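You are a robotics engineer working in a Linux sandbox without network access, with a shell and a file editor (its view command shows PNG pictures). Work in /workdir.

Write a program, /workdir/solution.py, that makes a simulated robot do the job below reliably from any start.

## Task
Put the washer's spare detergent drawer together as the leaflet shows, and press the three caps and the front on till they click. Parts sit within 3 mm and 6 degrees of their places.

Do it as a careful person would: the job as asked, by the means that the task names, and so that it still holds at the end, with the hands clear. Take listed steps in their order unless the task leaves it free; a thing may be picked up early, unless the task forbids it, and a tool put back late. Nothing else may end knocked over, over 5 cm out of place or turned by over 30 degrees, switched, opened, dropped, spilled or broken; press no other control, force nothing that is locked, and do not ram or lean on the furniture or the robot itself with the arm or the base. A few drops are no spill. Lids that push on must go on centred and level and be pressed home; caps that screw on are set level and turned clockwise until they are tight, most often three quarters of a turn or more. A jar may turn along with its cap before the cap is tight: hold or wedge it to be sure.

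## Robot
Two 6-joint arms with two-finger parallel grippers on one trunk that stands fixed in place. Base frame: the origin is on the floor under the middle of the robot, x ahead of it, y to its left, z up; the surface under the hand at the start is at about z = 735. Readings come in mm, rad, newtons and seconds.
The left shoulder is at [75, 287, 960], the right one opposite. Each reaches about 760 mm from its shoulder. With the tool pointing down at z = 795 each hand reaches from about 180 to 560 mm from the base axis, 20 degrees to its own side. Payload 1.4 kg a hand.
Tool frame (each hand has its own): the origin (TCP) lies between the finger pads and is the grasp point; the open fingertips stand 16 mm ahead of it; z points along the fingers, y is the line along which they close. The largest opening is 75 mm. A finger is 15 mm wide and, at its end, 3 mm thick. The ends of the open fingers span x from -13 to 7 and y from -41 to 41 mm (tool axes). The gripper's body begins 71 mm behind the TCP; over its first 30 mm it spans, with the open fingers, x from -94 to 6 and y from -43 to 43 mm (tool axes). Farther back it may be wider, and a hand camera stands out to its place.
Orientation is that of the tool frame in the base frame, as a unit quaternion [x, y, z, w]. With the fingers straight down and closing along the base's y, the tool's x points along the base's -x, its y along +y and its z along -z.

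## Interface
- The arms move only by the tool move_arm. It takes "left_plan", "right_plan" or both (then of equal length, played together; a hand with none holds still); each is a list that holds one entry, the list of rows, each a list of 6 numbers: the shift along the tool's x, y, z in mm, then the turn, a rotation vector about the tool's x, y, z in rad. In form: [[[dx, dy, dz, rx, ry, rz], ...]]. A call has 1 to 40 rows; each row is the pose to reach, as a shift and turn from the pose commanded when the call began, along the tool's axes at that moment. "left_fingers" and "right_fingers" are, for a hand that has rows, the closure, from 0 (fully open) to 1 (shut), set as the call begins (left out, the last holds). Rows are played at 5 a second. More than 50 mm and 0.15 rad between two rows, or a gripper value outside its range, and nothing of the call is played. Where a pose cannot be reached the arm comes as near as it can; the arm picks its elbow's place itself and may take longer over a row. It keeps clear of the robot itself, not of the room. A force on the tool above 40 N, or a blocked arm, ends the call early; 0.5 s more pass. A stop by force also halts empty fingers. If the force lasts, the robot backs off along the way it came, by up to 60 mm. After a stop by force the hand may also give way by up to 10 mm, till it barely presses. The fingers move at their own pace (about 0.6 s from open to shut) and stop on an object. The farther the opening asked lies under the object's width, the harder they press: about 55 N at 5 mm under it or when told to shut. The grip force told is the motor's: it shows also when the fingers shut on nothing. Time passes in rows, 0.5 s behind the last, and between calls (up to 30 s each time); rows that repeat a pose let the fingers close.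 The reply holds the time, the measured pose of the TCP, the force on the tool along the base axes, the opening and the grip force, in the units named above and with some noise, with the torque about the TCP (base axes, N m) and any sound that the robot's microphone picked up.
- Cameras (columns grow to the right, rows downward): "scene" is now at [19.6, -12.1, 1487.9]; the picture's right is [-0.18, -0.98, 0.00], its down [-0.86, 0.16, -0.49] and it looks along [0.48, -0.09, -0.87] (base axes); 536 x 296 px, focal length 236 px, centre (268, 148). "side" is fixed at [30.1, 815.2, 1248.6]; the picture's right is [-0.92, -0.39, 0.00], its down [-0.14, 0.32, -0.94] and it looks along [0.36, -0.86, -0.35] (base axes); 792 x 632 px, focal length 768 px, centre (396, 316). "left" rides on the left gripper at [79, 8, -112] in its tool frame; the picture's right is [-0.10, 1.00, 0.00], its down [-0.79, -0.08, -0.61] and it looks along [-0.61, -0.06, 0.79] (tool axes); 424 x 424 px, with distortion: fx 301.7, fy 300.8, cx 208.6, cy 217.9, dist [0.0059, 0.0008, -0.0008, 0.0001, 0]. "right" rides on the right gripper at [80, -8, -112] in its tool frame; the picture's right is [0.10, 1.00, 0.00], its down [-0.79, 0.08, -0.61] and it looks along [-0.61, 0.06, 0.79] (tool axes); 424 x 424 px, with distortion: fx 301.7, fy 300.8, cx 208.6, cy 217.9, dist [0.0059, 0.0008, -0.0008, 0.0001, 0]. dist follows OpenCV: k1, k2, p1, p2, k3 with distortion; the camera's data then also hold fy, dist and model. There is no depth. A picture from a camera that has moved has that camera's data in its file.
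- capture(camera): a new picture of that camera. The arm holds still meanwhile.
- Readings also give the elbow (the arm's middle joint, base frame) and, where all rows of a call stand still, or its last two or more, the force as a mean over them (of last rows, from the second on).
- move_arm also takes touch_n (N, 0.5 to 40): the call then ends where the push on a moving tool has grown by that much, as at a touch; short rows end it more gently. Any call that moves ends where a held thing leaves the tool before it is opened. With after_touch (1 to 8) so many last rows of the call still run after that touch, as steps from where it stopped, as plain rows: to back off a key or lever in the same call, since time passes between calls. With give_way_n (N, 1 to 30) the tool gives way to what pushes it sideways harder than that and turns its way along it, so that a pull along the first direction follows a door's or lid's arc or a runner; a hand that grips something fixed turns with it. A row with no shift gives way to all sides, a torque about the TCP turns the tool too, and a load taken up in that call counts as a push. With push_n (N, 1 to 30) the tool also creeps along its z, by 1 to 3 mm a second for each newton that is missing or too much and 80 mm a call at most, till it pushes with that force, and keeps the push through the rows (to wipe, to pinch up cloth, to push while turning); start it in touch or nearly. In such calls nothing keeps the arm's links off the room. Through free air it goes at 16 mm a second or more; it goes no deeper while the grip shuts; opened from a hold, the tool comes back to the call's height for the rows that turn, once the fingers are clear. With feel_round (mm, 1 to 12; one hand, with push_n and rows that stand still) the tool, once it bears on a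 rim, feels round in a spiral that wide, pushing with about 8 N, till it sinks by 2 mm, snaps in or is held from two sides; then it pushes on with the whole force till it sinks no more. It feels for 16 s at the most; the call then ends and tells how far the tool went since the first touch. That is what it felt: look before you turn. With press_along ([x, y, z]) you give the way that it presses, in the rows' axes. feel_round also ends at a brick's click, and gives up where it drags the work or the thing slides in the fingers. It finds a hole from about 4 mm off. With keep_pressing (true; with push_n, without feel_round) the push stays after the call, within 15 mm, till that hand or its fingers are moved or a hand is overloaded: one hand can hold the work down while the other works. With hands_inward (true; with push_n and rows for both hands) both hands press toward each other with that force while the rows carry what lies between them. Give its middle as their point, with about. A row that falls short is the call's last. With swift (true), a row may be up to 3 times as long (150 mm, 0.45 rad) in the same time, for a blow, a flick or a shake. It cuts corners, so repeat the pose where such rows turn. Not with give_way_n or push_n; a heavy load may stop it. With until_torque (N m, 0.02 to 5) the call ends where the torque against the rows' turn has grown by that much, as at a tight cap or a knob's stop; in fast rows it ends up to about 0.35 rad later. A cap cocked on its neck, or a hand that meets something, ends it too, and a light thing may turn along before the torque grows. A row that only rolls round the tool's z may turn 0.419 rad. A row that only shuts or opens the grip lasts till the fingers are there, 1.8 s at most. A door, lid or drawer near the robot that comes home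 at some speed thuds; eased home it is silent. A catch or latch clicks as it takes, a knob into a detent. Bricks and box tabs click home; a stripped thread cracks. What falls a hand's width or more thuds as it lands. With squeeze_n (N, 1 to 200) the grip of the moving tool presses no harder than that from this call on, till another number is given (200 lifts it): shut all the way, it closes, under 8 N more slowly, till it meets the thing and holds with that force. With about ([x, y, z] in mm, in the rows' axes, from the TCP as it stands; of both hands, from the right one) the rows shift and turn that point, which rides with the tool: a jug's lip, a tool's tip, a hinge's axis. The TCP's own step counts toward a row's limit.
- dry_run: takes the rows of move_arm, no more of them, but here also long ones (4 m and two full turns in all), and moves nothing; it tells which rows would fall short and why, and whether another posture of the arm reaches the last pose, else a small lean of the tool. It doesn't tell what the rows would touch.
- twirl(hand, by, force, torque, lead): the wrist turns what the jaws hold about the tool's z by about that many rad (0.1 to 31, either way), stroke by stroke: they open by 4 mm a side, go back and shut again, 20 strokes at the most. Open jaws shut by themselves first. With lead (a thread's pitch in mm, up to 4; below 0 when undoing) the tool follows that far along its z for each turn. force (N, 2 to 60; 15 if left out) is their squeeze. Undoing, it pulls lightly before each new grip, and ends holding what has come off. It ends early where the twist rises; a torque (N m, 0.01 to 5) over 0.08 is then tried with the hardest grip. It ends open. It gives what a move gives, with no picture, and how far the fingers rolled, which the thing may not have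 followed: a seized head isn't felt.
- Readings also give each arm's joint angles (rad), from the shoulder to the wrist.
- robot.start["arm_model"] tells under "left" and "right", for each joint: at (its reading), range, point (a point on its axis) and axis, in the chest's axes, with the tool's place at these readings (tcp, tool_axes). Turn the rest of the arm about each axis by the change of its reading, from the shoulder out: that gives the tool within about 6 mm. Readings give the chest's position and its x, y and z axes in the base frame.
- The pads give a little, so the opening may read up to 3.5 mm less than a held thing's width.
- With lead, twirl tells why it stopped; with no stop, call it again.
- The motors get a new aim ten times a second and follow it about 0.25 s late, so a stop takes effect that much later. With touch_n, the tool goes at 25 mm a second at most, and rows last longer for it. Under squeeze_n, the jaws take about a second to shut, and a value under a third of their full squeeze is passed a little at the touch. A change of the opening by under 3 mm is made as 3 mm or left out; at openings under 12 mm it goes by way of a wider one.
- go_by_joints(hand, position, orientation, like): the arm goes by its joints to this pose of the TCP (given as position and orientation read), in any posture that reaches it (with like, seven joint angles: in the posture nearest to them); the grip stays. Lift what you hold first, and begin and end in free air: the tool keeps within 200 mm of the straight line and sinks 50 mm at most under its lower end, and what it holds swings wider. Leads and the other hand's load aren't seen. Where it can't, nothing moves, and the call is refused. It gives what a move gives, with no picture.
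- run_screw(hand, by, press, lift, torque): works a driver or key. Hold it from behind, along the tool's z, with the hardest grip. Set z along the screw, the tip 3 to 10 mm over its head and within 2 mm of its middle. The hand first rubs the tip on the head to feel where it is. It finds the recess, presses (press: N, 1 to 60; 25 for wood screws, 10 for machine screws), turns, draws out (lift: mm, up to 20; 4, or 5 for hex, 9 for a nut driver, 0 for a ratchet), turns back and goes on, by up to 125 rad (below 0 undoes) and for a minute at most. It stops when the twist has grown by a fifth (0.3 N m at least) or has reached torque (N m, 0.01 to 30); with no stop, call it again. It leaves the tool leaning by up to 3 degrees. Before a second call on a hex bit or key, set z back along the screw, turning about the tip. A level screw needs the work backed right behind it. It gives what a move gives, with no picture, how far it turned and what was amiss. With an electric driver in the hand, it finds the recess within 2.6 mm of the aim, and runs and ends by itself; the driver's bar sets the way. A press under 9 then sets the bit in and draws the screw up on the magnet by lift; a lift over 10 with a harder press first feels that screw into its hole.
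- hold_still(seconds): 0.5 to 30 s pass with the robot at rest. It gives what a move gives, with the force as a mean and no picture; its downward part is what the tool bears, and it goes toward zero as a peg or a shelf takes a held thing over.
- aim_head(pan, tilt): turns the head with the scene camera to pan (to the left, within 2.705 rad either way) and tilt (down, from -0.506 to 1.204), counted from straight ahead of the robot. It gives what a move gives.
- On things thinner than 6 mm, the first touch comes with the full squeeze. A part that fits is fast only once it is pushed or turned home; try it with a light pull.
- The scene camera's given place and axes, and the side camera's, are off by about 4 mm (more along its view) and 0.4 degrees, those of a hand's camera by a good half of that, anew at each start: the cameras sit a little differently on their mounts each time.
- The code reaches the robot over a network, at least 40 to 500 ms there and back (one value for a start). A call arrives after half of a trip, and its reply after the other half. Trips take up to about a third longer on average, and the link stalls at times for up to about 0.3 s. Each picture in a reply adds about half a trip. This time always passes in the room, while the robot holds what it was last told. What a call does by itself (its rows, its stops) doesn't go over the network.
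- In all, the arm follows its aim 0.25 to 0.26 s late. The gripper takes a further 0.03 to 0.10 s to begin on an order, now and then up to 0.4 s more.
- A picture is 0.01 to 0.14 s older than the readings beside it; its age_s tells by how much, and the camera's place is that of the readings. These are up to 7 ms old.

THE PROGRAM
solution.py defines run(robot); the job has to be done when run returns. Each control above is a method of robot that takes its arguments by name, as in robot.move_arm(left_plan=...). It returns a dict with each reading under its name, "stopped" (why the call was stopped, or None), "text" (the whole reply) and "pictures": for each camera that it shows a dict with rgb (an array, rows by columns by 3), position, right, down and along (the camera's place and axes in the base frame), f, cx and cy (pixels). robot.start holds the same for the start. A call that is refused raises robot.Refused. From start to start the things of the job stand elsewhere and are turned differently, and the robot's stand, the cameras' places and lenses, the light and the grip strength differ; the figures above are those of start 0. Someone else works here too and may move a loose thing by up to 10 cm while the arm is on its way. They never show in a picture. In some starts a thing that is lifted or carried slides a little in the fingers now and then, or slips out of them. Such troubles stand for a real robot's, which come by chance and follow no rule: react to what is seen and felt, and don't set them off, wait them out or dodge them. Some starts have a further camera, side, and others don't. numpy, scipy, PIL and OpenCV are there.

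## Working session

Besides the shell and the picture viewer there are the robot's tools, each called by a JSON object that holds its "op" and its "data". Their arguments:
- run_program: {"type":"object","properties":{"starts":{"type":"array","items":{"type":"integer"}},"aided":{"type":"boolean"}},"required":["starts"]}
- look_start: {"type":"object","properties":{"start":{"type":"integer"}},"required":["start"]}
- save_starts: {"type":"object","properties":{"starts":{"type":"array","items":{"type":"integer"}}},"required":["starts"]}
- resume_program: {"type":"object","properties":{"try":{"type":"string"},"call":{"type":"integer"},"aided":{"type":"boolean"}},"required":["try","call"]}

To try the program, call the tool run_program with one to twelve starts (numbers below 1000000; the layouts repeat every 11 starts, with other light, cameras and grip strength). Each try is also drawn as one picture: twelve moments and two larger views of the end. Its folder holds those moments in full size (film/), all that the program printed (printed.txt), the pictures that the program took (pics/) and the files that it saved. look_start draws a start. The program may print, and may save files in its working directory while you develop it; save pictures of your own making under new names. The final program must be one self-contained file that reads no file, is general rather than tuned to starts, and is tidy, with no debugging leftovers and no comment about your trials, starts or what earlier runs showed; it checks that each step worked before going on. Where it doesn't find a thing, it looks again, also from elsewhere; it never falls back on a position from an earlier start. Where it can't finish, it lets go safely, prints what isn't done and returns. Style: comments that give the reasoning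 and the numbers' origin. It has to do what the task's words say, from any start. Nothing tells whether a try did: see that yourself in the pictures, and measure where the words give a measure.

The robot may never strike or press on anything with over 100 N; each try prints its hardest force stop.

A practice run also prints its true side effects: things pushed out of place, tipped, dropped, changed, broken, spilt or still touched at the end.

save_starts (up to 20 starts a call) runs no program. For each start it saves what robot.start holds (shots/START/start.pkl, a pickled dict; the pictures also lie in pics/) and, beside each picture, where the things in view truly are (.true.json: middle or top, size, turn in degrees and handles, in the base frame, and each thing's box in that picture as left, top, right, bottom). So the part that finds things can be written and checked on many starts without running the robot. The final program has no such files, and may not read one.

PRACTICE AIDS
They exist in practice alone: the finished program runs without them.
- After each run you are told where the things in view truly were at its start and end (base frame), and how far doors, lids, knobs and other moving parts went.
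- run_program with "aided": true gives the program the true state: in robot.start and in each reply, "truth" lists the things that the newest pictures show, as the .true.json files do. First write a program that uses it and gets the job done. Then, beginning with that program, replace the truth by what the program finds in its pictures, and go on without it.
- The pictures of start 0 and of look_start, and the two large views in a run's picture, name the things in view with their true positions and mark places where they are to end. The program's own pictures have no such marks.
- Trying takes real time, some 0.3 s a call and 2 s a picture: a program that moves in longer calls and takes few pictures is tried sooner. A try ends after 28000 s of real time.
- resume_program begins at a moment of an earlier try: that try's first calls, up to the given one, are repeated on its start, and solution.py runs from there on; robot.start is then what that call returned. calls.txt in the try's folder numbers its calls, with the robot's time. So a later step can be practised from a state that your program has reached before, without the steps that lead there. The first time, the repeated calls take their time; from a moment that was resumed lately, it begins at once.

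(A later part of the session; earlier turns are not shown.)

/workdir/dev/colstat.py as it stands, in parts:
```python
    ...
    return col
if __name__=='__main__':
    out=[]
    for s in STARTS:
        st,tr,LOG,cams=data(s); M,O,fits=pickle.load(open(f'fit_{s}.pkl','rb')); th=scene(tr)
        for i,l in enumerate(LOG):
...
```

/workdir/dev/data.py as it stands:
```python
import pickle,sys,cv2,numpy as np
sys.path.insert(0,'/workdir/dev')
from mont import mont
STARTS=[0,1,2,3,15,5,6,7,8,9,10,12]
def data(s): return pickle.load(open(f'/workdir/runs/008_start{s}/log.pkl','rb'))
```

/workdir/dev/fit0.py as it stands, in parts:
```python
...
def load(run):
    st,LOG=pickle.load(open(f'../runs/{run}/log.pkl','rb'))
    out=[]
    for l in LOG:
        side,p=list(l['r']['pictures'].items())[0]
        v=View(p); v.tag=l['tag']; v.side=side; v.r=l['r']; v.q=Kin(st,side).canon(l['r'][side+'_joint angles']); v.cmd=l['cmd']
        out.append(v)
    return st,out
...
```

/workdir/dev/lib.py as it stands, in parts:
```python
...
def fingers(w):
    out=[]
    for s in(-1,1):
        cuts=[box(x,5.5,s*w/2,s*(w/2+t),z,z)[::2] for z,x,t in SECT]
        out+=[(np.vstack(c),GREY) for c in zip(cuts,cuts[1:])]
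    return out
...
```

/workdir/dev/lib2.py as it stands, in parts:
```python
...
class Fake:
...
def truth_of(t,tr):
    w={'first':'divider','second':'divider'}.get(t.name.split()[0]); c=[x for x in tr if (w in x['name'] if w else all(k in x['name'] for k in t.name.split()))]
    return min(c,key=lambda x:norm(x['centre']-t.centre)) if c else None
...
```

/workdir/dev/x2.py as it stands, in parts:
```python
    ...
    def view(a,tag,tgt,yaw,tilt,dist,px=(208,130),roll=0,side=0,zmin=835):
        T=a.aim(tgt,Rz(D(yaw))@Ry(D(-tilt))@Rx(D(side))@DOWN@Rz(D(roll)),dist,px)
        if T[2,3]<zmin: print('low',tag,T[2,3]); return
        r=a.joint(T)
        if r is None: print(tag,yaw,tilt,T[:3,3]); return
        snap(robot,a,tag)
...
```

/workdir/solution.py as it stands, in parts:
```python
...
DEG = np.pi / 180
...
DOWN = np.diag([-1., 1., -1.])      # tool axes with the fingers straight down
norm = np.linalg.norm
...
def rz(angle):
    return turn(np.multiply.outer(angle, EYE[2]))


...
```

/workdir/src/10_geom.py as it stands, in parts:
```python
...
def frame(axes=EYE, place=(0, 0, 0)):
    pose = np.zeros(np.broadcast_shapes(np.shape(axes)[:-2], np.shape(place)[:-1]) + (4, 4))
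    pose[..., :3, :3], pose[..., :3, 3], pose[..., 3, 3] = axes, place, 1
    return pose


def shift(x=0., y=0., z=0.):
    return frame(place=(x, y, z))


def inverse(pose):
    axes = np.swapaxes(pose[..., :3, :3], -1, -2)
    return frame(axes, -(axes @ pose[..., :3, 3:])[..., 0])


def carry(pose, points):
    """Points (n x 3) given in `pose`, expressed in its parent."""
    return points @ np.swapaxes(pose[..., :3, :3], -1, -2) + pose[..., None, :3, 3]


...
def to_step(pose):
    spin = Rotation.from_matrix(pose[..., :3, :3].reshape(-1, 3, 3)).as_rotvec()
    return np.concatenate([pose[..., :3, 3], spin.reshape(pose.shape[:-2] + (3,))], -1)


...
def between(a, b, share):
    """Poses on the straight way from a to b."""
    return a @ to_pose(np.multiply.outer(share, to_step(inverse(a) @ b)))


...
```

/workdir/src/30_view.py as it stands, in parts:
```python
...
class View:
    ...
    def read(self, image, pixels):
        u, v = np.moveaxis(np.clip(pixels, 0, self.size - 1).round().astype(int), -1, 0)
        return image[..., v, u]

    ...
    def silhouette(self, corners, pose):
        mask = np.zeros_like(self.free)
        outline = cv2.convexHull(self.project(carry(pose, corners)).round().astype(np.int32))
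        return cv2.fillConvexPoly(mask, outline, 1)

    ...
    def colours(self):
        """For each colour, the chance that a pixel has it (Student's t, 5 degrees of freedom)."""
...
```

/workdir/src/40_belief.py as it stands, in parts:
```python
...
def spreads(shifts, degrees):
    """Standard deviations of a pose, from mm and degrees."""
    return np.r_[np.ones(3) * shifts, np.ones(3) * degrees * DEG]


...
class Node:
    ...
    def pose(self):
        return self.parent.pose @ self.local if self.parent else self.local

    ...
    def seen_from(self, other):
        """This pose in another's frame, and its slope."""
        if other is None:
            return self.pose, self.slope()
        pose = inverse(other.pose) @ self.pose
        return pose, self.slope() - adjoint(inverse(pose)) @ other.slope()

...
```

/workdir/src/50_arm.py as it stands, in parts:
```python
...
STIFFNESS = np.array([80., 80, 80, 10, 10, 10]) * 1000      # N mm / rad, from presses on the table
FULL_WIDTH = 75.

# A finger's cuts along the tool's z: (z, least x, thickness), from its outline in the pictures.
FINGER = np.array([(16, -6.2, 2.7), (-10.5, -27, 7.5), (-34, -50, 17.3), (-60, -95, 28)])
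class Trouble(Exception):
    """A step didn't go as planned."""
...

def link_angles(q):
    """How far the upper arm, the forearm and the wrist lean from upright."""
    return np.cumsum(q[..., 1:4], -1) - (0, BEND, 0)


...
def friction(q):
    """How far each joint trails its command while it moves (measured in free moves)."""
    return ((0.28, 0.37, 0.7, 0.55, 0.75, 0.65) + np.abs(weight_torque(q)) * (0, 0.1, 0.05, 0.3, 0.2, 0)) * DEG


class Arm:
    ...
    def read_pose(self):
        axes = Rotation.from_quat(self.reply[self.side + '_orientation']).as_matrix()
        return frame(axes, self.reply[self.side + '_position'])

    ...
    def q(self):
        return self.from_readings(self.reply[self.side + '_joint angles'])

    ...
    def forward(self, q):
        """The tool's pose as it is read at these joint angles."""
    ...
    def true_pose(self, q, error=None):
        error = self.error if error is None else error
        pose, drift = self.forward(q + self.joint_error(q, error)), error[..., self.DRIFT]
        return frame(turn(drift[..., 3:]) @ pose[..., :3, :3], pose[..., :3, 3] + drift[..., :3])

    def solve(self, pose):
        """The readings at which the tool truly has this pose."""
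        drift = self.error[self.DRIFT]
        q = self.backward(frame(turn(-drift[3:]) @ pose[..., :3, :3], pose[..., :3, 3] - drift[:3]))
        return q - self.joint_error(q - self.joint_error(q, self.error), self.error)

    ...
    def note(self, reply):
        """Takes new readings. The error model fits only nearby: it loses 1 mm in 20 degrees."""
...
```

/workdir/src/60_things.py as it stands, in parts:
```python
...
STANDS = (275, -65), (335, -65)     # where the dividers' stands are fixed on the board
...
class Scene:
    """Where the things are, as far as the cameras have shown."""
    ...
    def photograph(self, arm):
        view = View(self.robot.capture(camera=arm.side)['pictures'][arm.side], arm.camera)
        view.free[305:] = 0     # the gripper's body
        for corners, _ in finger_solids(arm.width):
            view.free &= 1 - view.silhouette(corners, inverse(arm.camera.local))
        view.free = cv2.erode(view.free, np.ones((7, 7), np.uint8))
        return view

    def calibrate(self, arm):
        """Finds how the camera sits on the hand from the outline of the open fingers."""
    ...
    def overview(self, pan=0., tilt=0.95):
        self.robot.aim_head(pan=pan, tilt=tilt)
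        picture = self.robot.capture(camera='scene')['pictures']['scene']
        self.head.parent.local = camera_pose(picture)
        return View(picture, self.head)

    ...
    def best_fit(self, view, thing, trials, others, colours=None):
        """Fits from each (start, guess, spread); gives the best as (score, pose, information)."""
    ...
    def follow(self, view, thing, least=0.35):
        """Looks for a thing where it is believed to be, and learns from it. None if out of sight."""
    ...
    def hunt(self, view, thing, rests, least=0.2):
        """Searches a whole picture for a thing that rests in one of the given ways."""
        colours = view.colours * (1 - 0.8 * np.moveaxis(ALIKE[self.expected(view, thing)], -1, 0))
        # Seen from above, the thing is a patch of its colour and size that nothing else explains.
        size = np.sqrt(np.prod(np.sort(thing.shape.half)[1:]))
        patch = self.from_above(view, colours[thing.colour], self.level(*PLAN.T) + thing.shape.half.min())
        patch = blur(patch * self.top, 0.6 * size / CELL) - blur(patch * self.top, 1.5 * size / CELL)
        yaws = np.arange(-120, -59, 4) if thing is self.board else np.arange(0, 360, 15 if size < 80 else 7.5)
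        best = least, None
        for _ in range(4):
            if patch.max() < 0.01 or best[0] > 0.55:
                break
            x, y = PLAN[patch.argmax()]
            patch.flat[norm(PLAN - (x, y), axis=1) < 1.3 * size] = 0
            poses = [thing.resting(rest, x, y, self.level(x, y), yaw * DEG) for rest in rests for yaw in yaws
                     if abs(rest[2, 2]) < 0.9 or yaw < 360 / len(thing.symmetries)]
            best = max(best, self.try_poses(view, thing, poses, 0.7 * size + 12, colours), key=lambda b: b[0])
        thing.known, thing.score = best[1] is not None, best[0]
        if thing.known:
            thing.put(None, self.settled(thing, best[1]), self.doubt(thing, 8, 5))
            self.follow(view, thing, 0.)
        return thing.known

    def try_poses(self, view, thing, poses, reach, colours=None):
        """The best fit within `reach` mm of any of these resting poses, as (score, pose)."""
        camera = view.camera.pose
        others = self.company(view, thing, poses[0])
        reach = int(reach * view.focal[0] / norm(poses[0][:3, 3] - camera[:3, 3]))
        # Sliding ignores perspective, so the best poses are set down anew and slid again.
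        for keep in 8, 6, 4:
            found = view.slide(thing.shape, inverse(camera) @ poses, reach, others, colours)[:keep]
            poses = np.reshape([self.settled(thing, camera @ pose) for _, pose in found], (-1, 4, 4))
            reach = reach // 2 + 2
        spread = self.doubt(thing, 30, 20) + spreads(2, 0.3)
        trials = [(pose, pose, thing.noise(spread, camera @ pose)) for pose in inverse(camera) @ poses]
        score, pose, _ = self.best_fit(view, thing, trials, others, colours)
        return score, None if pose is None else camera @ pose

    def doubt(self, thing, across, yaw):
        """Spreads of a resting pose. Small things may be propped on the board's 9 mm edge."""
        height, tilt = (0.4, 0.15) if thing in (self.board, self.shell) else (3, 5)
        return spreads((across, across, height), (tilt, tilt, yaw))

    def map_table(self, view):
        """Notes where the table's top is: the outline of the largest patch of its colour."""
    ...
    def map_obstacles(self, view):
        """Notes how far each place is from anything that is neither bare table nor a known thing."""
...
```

View /workdir/m1.png

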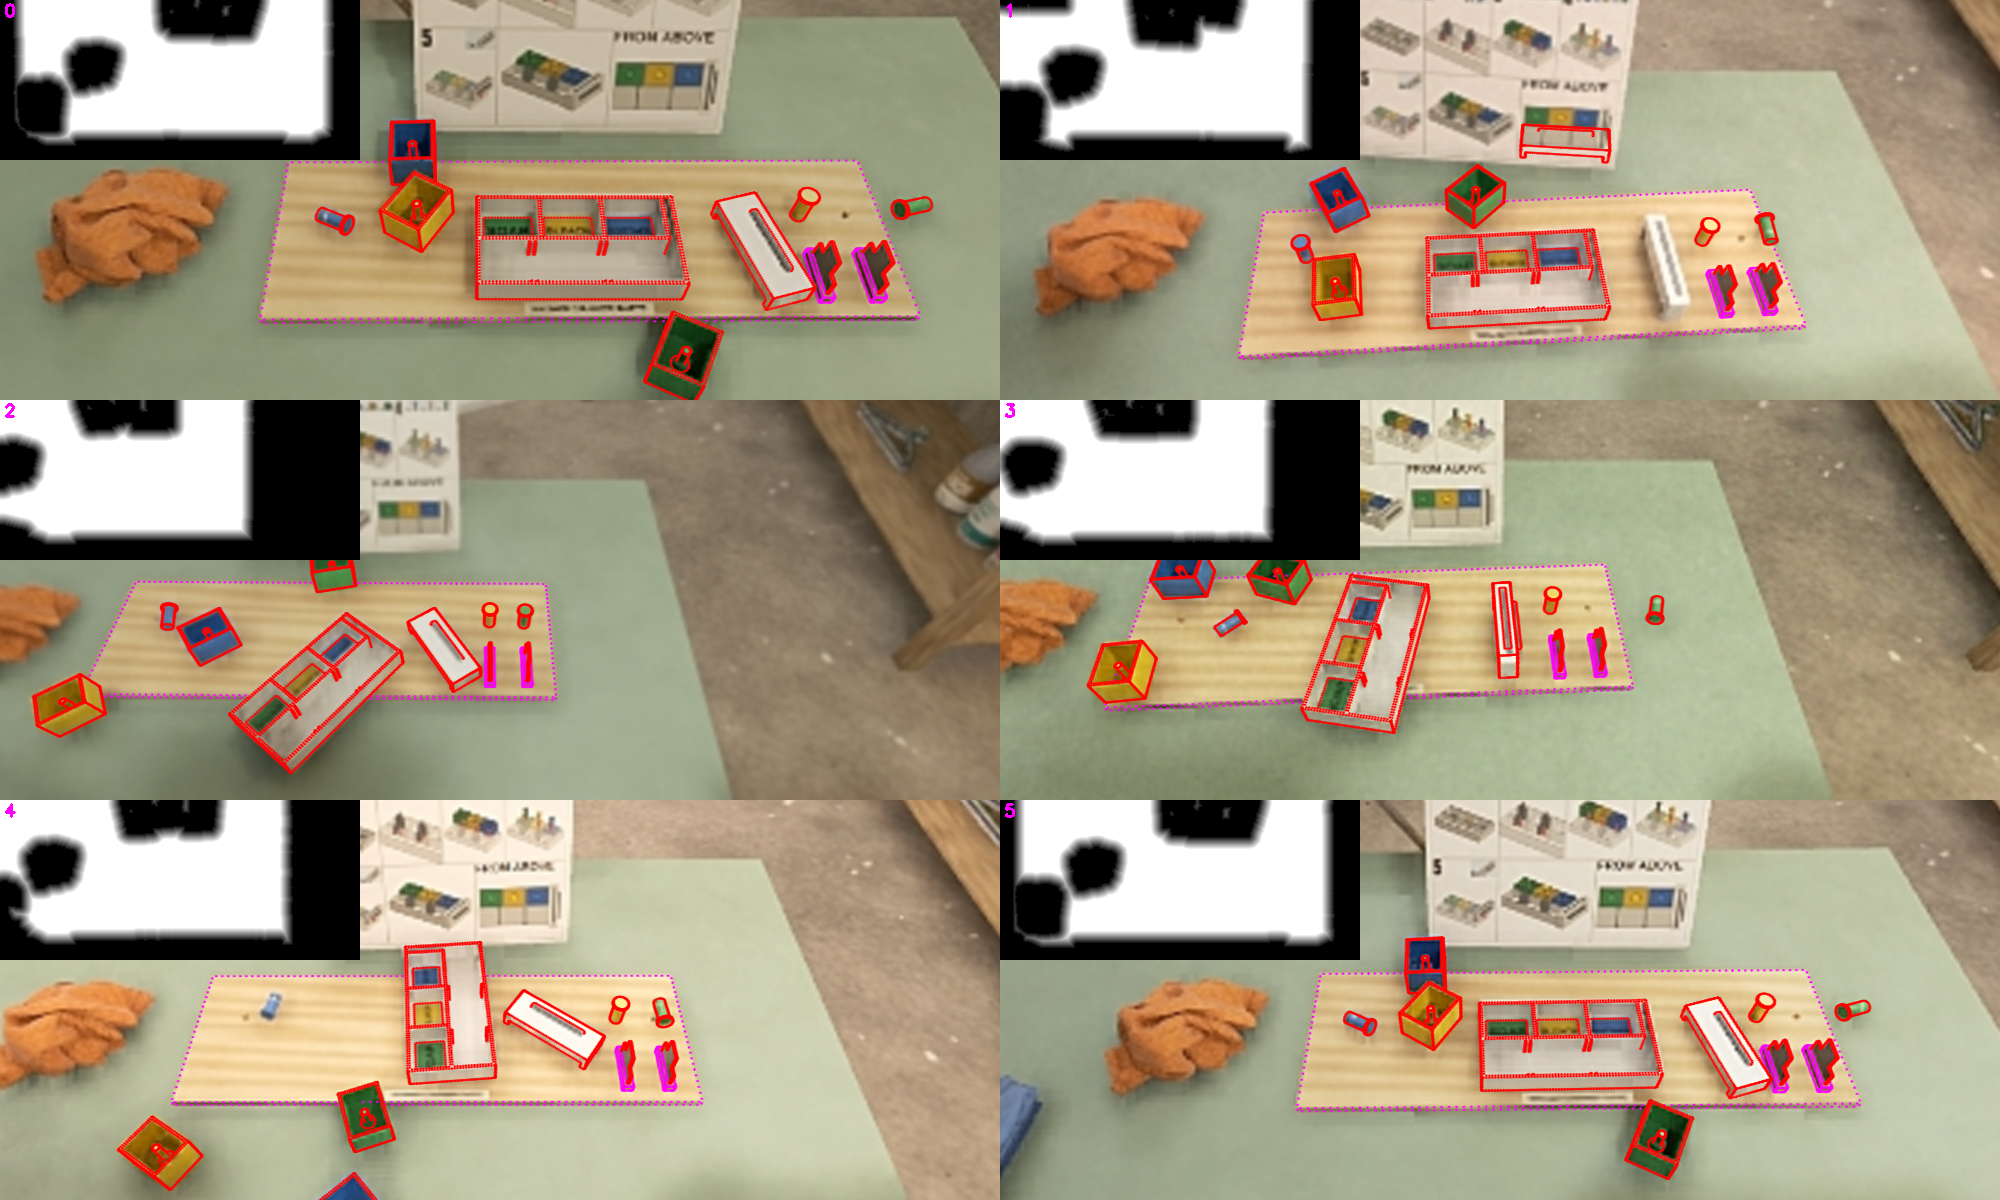

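```bash
cd /workdir; python - <<'EOF'
s=open('/workdir/src/60_things.py').read()
s=s.replace('''        score, pose, _ = self.best_fit(view, thing, trials, others, colours)
        return score, None if pose is None else camera @ pose
''','''        score, pose, _ = self.best_fit(view, thing, trials, others, colours)
        if pose is None:
            return 0., None
        # A piece of a shirt or of the leaflet has more of its colour all round it.
        outside = cv2.distanceTransform(1 - view.silhouette(thing.shape.corners, pose), cv2.DIST_L2, 3)
        return score * (1 - colours[thing.colour][(outside > 2) & (outside < 7)].mean()), camera @ pose
''').replace("def try_poses(self, view, thing, poses, reach, colours=None)","def try_poses(self, view, thing, poses, reach, colours)").replace("best[0] > 0.55","best[0] > 0.6").replace("else (3, 5)","else (4, 5)")
open('/workdir/src/60_things.py','w').write(s)
EOF
cd dev; cat > t_hand.py <<'EOF'
from lib2 import *
def survey(r,sc):
    v=sc.overview(); sc.map_table(v); sc.hunt(v,sc.board,sc.board.rests)
    for st,d,(u,w) in zip(sc.stands,sc.dividers,STANDS):
        st.put(sc.board,shift(u,w,9),spreads(2,0.5)); d.put(st,frame(),spreads(.3,.5)); st.known=d.known=True
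    for t in sc.parts:
        if not t.known: sc.hunt(v,t,t.rests[:1 if 'insert' in t.name else 2])
    sc.map_obstacles(v)
def setq(a,q,d):
    rd=np.insert(q*a.signs+(0,0,0,0,np.pi/2,0),2,0); a.note({**a.reply,a.side+'_joint angles':rd}); a.heading=np.sign(d)
if __name__=='__main__':
  for s in STARTS[int(sys.argv[1])::2]:
    t0=time.time(); r=Fake(s); sc=Scene(r); survey(r,sc); out=[]
    out.append('head max %.0f'%max(norm(t.centre-truth_of(t,r.tr)['centre']) if t.known else 999 for t in sc.parts))
    for a in sc.arms:
        idx=[i for i,l in enumerate(r.LOG) if l['cam']==a.side]; r.i=idx[0]; m0=a.camera.local.copy(); ok=sc.calibrate(a)
        M=pickle.load(open(f'fit_{s}.pkl','rb'))[0][a.side]; out.append('\n   %s cal %d %.1f'%(a.side,ok,norm(M[:3,3]-a.camera.local[:3,3])))
        sh=[i for i in idx if 'shell' in r.LOG[i]['tag']]
        for i in sh[:2]+[i for i in idx[1:] if i not in sh]+sh[2:4]:
            l=r.LOG[i]; r.i=i; setq(a,l['q'],l['dir']); v=sc.photograph(a)
            for t in [t for t in sc.parts if all(w in l['tag'] for w in t.name.split()) or ('divider' in t.name and 'divider' in l['tag'])]:
                c0=t.seen_from(a.camera)[0]; c0=carry(c0,t.shape.middle[None])[0]
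                if 'shell' in t.name or 'divider' in t.name: res=sc.follow(v,t)
                else: res=sc.hunt(v,t,t.rests[:1 if 'insert' in t.name else 2])
                if res is None: continue
                x=truth_of(t,r.tr); c1=carry(t.seen_from(a.camera)[0],t.shape.middle[None])[0]
                up=np.degrees(np.arccos(t.pose[2,2]))
                out.append('%s%s %.2f j%.0f d%.0f t%.0f'%('' if res else '!!',''.join(w[0] for w in t.name.split()),t.score,norm(c1-c0),norm(t.centre-x['centre']),up-x['tilt']))
    print(s,'%.0fs'%(time.time()-t0),' | '.join(out),flush=True)
EOF
export OMP_NUM_THREADS=1; python t_hand.py 0 >o0.txt 2>&1 & python t_hand.py 1 > o1.txt 2>&1; wait; cat o0.txt o1.txt
```

```text
0 9s head max 16 | 
   left cal 1 0.1 | s 0.76 j5 d3 t0 | s 0.73 j5 d3 t0 | bc 0.69 j4 d6 t1 | bi 0.86 j9 d9 t0 | yi 0.86 j3 d4 t1 | gi 0.76 j5 d5 t1 | s 0.82 j2 d3 t0 | s 0.78 j2 d3 t0 | 
   right cal 1 0.0 | s 0.80 j9 d4 t0 | s 0.78 j7 d4 t0 | gc 0.79 j11 d11 t0 | !!fd 0.34 j0 d2 t0 | sd 0.38 j6 d3 t0 | fd 0.46 j5 d4 t0 | sd 0.60 j1 d4 t0 | yc 0.68 j4 d3 t1 | f 0.76 j3 d2 t-2 | s 0.74 j6 d4 t0 | s 0.77 j2 d4 t0
2 10s head max 28 | 
   left cal 1 0.1 | s 0.73 j13 d10 t0 | s 0.79 j9 d9 t0 | yi 0.82 j9 d13 t1 | bc 0.78 j14 d17 t2 | gi 0.72 j4 d13 t1 | bi 0.86 j11 d15 t-0 | s 0.75 j2 d9 t0 | s 0.71 j1 d9 t0 | 
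   right cal 1 0.0 | s 0.73 j25 d9 t0 | s 0.76 j4 d9 t0 | gc 0.76 j10 d12 t-1 | !!fd 0.17 j0 d7 t0 | sd 0.41 j6 d7 t0 | !!fd 0.29 j0 d6 t0 | !!sd 0.20 j0 d7 t0 | yc 0.75 j2 d8 t1 | f 0.54 j5 d3 t4 | s 0.81 j3 d8 t0 | s 0.77 j2 d8 t0
15 11s head max 13 | 
   left cal 1 0.3 | s 0.77 j4 d1 t0 | s 0.59 j2 d1 t0 | yi 0.84 j5 d5 t-1 | bc 0.82 j5 d5 t1 | gi 0.80 j3 d4 t0 | s 0.84 j3 d1 t0 | s 0.79 j2 d1 t0 | 
   right cal 1 0.1 | s 0.73 j3 d1 t0 | s 0.64 j2 d1 t0 | gc 0.71 j6 d5 t-0 | fd 0.76 j4 d2 t0 | sd 0.52 j0 d2 t0 | yc 0.48 j5 d4 t1 | fd 0.57 j3 d2 t0 | sd 0.66 j1 d2 t0 | f 0.57 j4 d7 t2 | bi 0.65 j14 d2 t1 | s 0.69 j3 d2 t0 | s 0.65 j2 d2 t0
6 9s head max 12 | 
   left cal 1 0.2 | s 0.78 j13 d5 t0 | s 0.80 j3 d5 t0 | yi 0.87 j6 d3 t1 | bi 0.68 j3 d3 t1 | gi 0.83 j8 d6 t-0 | bc 0.78 j4 d4 t-2 | s 0.77 j5 d5 t0 | s 0.86 j2 d5 t0 | 
   right cal 1 0.1 | s 0.69 j16 d4 t0 | s 0.58 j5 d4 t0 | fd 0.57 j6 d7 t1 | sd 0.54 j2 d6 t0 | gc 0.68 j4 d7 t1 | fd 0.44 j5 d7 t0 | sd 0.51 j1 d6 t1 | yc 0.58 j1 d5 t-0 | f 0.65 j276 d270 t84 | s 0.60 j5 d5 t0 | s 0.70 j1 d5 t0
8 12s head max 11 | 
   left cal 1 0.1 | s 0.75 j10 d6 t0 | s 0.80 j2 d6 t0 | bi 0.75 j10 d11 t-1 | yi 0.77 j2 d6 t1 | bc 0.85 j6 d7 t1 | gi 0.76 j1 d5 t1 | s 0.70 j3 d6 t0 | s 0.83 j2 d6 t0 | 
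   right cal 1 0.0 | s 0.78 j21 d6 t0 | s 0.81 j3 d6 t0 | gc 0.67 j6 d10 t2 | fd 0.67 j4 d6 t0 | sd 0.39 j1 d7 t0 | yc 0.62 j4 d6 t1 | fd 0.49 j2 d6 t0 | sd 0.50 j1 d6 t0 | f 0.47 j6 d7 t1 | s 0.70 j2 d6 t0 | s 0.72 j2 d6 t0
10 12s head max 17 | 
   left cal 1 0.1 | s 0.77 j7 d7 t0 | s 0.69 j2 d6 t0 | yi 0.82 j11 d7 t1 | bc 0.79 j2 d8 t-1 | gi 0.86 j3 d8 t1 | bi 0.84 j3 d8 t1 | s 0.70 j1 d6 t0 | s 0.63 j2 d6 t0 | 
   right cal 1 0.0 | s 0.71 j8 d6 t0 | s 0.77 j2 d6 t0 | gc 0.70 j3 d6 t2 | fd 0.71 j3 d5 t0 | sd 0.52 j0 d6 t0 | yc 0.72 j3 d8 t1 | fd 0.59 j2 d5 t1 | sd 0.66 j1 d6 t0 | f 0.72 j5 d2 t0 | s 0.79 j3 d6 t0 | s 0.70 j4 d5 t0
1 10s head max 8 | 
   left cal 1 0.2 | s 0.46 j25 d5 t0 | s 0.48 j2 d5 t0 | bc 0.77 j4 d7 t1 | bi 0.76 j4 d7 t0 | yi 0.82 j1 d7 t1 | s 0.69 j5 d5 t0 | s 0.60 j6 d5 t0 | 
   right cal 1 0.0 | !!s 0.34 j0 d5 t0 | s 0.73 j4 d5 t0 | gc 0.80 j9 d11 t0 | fd 0.43 j2 d6 t0 | !!sd 0.27 j0 d7 t0 | fd 0.59 j3 d6 t0 | sd 0.64 j1 d6 t0 | yc 0.81 j6 d12 t1 | f 0.76 j2 d7 t-1 | gi 0.74 j3 d7 t0 | s 0.70 j5 d5 t0 | s 0.75 j2 d5 t0
3 10s head max 18 | 
   left cal 1 0.1 | s 0.82 j18 d2 t0 | s 0.76 j4 d2 t0 | bc 0.75 j6 d7 t1 | bi 0.80 j12 d7 t1 | yi 0.81 j3 d4 t1 | s 0.79 j2 d2 t0 | s 0.83 j2 d2 t0 | 
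   right cal 1 0.1 | s 0.71 j8 d1 t0 | s 0.76 j5 d1 t0 | gc 0.74 j6 d5 t-1 | fd 0.56 j3 d1 t1 | sd 0.63 j1 d2 t0 | fd 0.41 j3 d1 t0 | sd 0.40 j1 d2 t0 | yc 0.67 j2 d2 t0 | f 0.66 j3 d2 t1 | gi 0.70 j18 d4 t0 | s 0.76 j3 d1 t0 | s 0.76 j1 d1 t0
5 10s head max 18 | 
   left cal 1 0.1 | s 0.68 j8 d3 t0 | s 0.65 j6 d2 t0 | yi 0.89 j12 d11 t-0 | bc 0.83 j7 d10 t-1 | bi 0.77 j3 d7 t1 | gi 0.77 j10 d9 t-1 | s 0.73 j3 d2 t0 | s 0.76 j3 d2 t0 | 
   right cal 1 0.1 | s 0.48 j9 d2 t0 | s 0.60 j3 d2 t0 | fd 0.58 j8 d4 t0 | sd 0.54 j2 d2 t0 | gc 0.48 j5 d5 t1 | fd 0.58 j5 d2 t0 | sd 0.60 j1 d3 t0 | yc 0.69 j5 d8 t1 | f 0.62 j4 d7 t1 | s 0.55 j6 d3 t0 | s 0.48 j2 d3 t0
7 12s head max 5 | 
   left cal 1 0.1 | s 0.78 j9 d1 t0 | s 0.71 j2 d1 t0 | yi 0.82 j7 d8 t1 | bi 0.85 j5 d7 t1 | bc 0.77 j5 d5 t-1 | gi 0.77 j2 d3 t1 | s 0.72 j5 d1 t0 | s 0.78 j4 d1 t0 | 
   right cal 1 0.0 | s 0.76 j29 d2 t0 | s 0.75 j3 d2 t0 | gc 0.78 j9 d11 t-1 | fd 0.53 j4 d4 t0 | sd 0.67 j1 d4 t0 | fd 0.61 j4 d4 t0 | sd 0.59 j0 d4 t0 | yc 0.77 j5 d5 t1 | f 0.62 j5 d4 t2 | s 0.74 j2 d2 t0 | s 0.71 j4 d2 t0
9 13s head max 11 | 
   left cal 1 0.0 | s 0.83 j7 d6 t0 | s 0.85 j3 d6 t0 | yi 0.90 j4 d7 t1 | bc 0.82 j6 d10 t-0 | bi 0.81 j3 d5 t0 | gi 0.87 j6 d6 t0 | s 0.75 j4 d6 t0 | s 0.78 j3 d6 t0 | 
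   right cal 1 0.1 | s 0.67 j3 d5 t0 | s 0.78 j2 d5 t0 | gc 0.58 j6 d8 t-1 | fd 0.42 j4 d4 t0 | sd 0.51 j1 d4 t0 | fd 0.47 j1 d4 t0 | sd 0.49 j1 d4 t1 | yc 0.61 j4 d4 t0 | f 0.58 j3 d7 t-0 | s 0.67 j4 d5 t0 | s 0.72 j4 d5 t0
12 11s head max 5 | 
   left cal 1 0.1 | s 0.73 j21 d1 t0 | s 0.77 j5 d1 t0 | bc 0.80 j4 d3 t3 | bi 0.80 j4 d6 t0 | yi 0.84 j9 d6 t0 | s 0.78 j6 d1 t0 | s 0.75 j5 d1 t0 | 
   right cal 1 0.1 | s 0.62 j5 d1 t0 | s 0.66 j1 d1 t0 | gc 0.76 j11 d11 t1 | fd 0.41 j4 d2 t0 | sd 0.45 j1 d2 t0 | fd 0.66 j2 d2 t0 | sd 0.50 j1 d2 t0 | yc 0.34 j5 d6 t0 | f 0.62 j1 d6 t1 | gi 0.72 j4 d5 t0 | s 0.65 j5 d3 t0 | s 0.69 j2 d3 t0
```

```bash
cd /workdir; cat >> src/50_arm.py <<'EOF'

    def play(self, rows, width=None, **options):
        """Commands these joint angles one after the other; gives the replies' text."""
        goals = self.forward(np.asarray(rows))
        poses = []
        for a, b in zip([self.command, *goals], goals):
            # A row may be 50 mm and 0.15 rad long.
            step = to_step(inverse(a) @ b)
            count = 1 + int(max(norm(step[:3]) / 48, norm(step[3:]) / 0.145))
            poses += list(between(a, b, np.arange(1, count + 1) / count))
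        if width is not None:
            options[self.side + '_fingers'] = float(np.clip(1 - width / FULL_WIDTH, 0, 1))
        text = ''
        for first in range(0, len(poses), 40):
            part = np.array(poses[first:first + 40])
            plan = to_step(inverse(self.command) @ part).round(5).tolist()
            self.note(self.robot.move_arm(**{self.side + '_plan': [plan]}, **options))
            self.command = part[-1]
            text += self.reply['text']
            REPLY(self)  # DEV
            if self.reply['stopped']:
                self.back_off()
                raise Trouble(f'the {self.side} arm was stopped')
        return text

    def back_off(self):
        """After a stop the command is unknown: rise, and let go_by_joints set it anew."""
        up = 15 * self.read_pose()[2, :3]
        plan = [[*(up * step), 0, 0, 0] for step in (1, 2, 3, 4, 4)]
        self.note(self.robot.move_arm(**{self.side + '_plan': [np.array(plan).tolist()]}))
        pose = self.read_pose()
        try:
            self.note(self.robot.go_by_joints(hand=self.side, position=pose[:3, 3].tolist(),
                                              orientation=Rotation.from_matrix(pose[:3, :3]).as_quat().tolist(),
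                                              like=self.reply[self.side + '_joint angles']))
        except self.robot.Refused:
            pass
        self.command = pose

    def move(self, way, width=None, speed=40.):
        """Goes through these joint angles at `speed` mm a row, leading each joint by its friction."""
        way = densify([self.q, *way])
        poses = self.forward(way)
        steps = to_step(inverse(poses[:-1]) @ poses[1:])
        # 0.003 rad of turn count as one mm of way.
        length = np.cumsum(np.r_[0, np.maximum(norm(steps[:, :3], axis=1), norm(steps[:, 3:], axis=1) / 0.003)])
        count = 2 + int(length[-1] / speed)
        share = np.convolve(np.ones(count) / count, (0.3, 0.4, 0.2, 0.1)).cumsum()      # eased in and out
        rows = np.transpose([np.interp(share * length[-1], length, joint) for joint in way.T])
        lead = friction(rows) * np.clip(np.diff(rows, axis=0, prepend=way[:1]) / (0.05 * DEG), -1, 1)
        lead[-3:] = lead[-4]
        self.play([*(rows + lead), rows[-1] + lead[-1], rows[-1]], width)

    def line(self, pose, speed=15.):
        self.move(self.solve(between(self.pose, pose, np.linspace(0, 1, 6)[1:])), speed=speed)

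    def settle(self, pose, point=np.zeros(3), within=0.8, tries=5):
        """Brings `point` of the tool to its place in `pose`, coming from 2 cm higher up.

        Friction leaves a joint anywhere within a degree of its command, but the same slow
        approach repeats to about 0.5 mm, so it is repeated with what it lacked added.
        """
        for attempt in range(tries):
            goal = self.solve(pose)
            lead = friction(goal) * APPROACH + self.trim
            back = np.outer(0.6 ** np.arange(8), -2.4 * DEG * APPROACH)
            first = goal + back[0] - lead
            self.play([(self.q + first) / 2, first, first, *(goal + back[1:] + lead), goal + lead, goal + lead, goal])
            lacking = self.solve(pose) - self.q
            self.trim = self.trim + np.clip(lacking, -DEG, DEG) * (0.9 if attempt == 0 else 0.6)
            miss = carry(self.pose, point[None])[0] - carry(pose, point[None])[0]
            LOG('   settle', miss.round(2), (lacking / DEG).round(2))  # DEV
            if norm(miss * (1, 1, 0.4)) < within and np.abs(lacking).max() < 0.5 * DEG:
                break

    def relax(self, width=None, **options):
        """Takes the command back to where the arm is, and sets the fingers."""
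        self.play([self.q] * (2 if width is None else 5), width, **options)

    def press(self, force):
        """Pushes straight down with about this force, from a touch; gives the replies' text.

        The wrist is soft, so each joint is commanded ahead by the bend that the force gives it.
        """
        q = self.q
        tips = carry(self.true_pose(q + 1e-5 * np.eye(6)), np.array([[0, 0, FINGER[0, 0]]]))[:, 0]
        levers = (carry(self.pose, np.array([[0, 0, FINGER[0, 0]]])) - tips)[:, 2] / 1e-5
        shares = np.r_[np.linspace(0, 1, 8)[1:], 1, 1, 0.7, 0.4, 0.1, 0]
        return self.play(q + np.outer(shares, force * levers / STIFFNESS))
EOF
python - <<'EOF'
s=open('/workdir/src/50_arm.py').read()
s=s.replace('''FULL_WIDTH = 75.
''','''APPROACH = np.array([1, 1, 1, 1, 1, 1])         # the way that each joint turns in a fine approach
FULL_WIDTH = 75.
''')
s=s.replace('''def link_angles(q):''','''def densify(way):
    """Joint angles along a way, at most 3 degrees apart."""
    parts = [np.linspace(a, b, 2 + int(np.abs(b - a).max() / (3 * DEG)))[1:] for a, b in zip(way, way[1:])]
    return np.vstack([way[0], *parts])


def link_angles(q):''')
open('/workdir/src/50_arm.py','w').write(s)
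EOF
cd dev; python - <<'EOF'
from lib2 import *
r=Fake(0); sc=Scene(r)
for a in sc.arms:
  for p,yaw in (((330,80,800),90),((330,-70,800),90),((270,-120,800),0),((450,300,780),0),((250,350,780),0)):
    p=np.array(p,float)*(1,np.sign(a.base[1]),1)
    T=frame(rz(yaw*DEG*-np.sign(a.base[1]))@DOWN,p); q=a.solve(T); q2=a.solve(shift(z=-10)@T)
    J=np.array([(a.forward(q+DEG*e)[:3,3]-a.forward(q)[:3,3]) for e in np.eye(6)]); 
    print(a.side,p,q/DEG,'down10',(q2-q)/DEG,'dz/deg',J[:,2],'out/deg',J[:,:2]@[np.cos(q[0]),np.sin(q[0])])
for t in sc.parts: print(t.name,len(t.grips),len(t.shape.point))
EOF
```

```text
left [330.  80. 800.] [-44.36  33.87 103.33  42.8    0.    45.64] down10 [ 0.    1.23  0.65 -1.87  0.    0.  ] dz/deg [ 0.   -5.68 -3.08  0.57  0.57  0.  ] out/deg [-0.6  -2.84 -6.65 -4.19 -0.    0.55]
left [330. -70. 800.] [-56.89  59.61  56.36  64.03   0.    33.11] down10 [ 0.    0.72  0.95 -1.66  0.    0.  ] dz/deg [ 0.   -7.61 -3.61  0.68  0.44  0.  ] out/deg [-0.49 -2.86 -5.16 -4.19  0.    0.43]
left [ 270. -120.  800.] [-58.84  58.56  58.38  63.06   0.   -58.84] down10 [ 0.    0.74  0.91 -1.66  0.    0.  ] dz/deg [ 0.   -7.8  -3.84  0.43 -0.63  0.  ] out/deg [ 0.59 -2.86 -5.23 -4.19  0.   -0.65]
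left [450. 300. 780.] [ 0.   46.79 85.51 47.69  0.    0.  ] down10 [ 0.    1.12  0.5  -1.62  0.    0.  ] dz/deg [ 0.   -6.43 -3.04  0.8   0.03  0.  ] out/deg [-0.06 -3.2  -6.32 -4.19  0.    0.01]
left [250. 350. 780.] [ 12.06  13.41 141.55  25.03   0.    12.06] down10 [ 0.    2.19  0.6  -2.79  0.    0.  ] dz/deg [ 0.   -3.05 -1.94  0.79  0.19  0.  ] out/deg [-0.19 -3.17 -7.64 -4.19  0.    0.17]
right [330. -80. 800.] [ 44.36  33.87 103.33  42.8    0.   -45.64] down10 [ 0.    1.23  0.65 -1.87  0.    0.  ] dz/deg [ 0.   -5.68 -3.08  0.57 -0.52  0.  ] out/deg [ 0.5  -2.84 -6.65 -4.19  0.   -0.54]
right [330.  70. 800.] [ 56.89  59.61  56.36  64.03   0.   -33.11] down10 [ 0.    0.72  0.95 -1.66  0.    0.  ] dz/deg [ 0.   -7.61 -3.61  0.68 -0.39  0.  ] out/deg [ 0.35 -2.86 -5.16 -4.19  0.   -0.41]
right [270. 120. 800.] [58.84 58.56 58.38 63.06  0.   58.84] down10 [ 0.    0.74  0.91 -1.66  0.    0.  ] dz/deg [ 0.   -7.8  -3.84  0.43  0.68  0.  ] out/deg [-0.73 -2.86 -5.23 -4.19 -0.    0.66]
right [ 450. -300.  780.] [ 0.   46.79 85.51 47.69  0.    0.  ] down10 [ 0.    1.12  0.5  -1.62  0.    0.  ] dz/deg [ 0.   -6.43 -3.04  0.8   0.03  0.  ] out/deg [-0.06 -3.2  -6.32 -4.19  0.    0.01]
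right [ 250. -350.  780.] [-12.06  13.41 141.55  25.03   0.   -12.06] down10 [ 0.    2.19  0.6  -2.79  0.    0.  ] dz/deg [ 0.   -3.05 -1.94  0.79 -0.14  0.  ] out/deg [ 0.13 -3.17 -7.64 -4.19  0.   -0.15]
shell 36 1311
green insert 114 804
yellow insert 114 804
blue insert 114 804
front 66 832
green cap 42 648
yellow cap 42 648
blue cap 42 648
first divider 28 232
second divider 28 232
```

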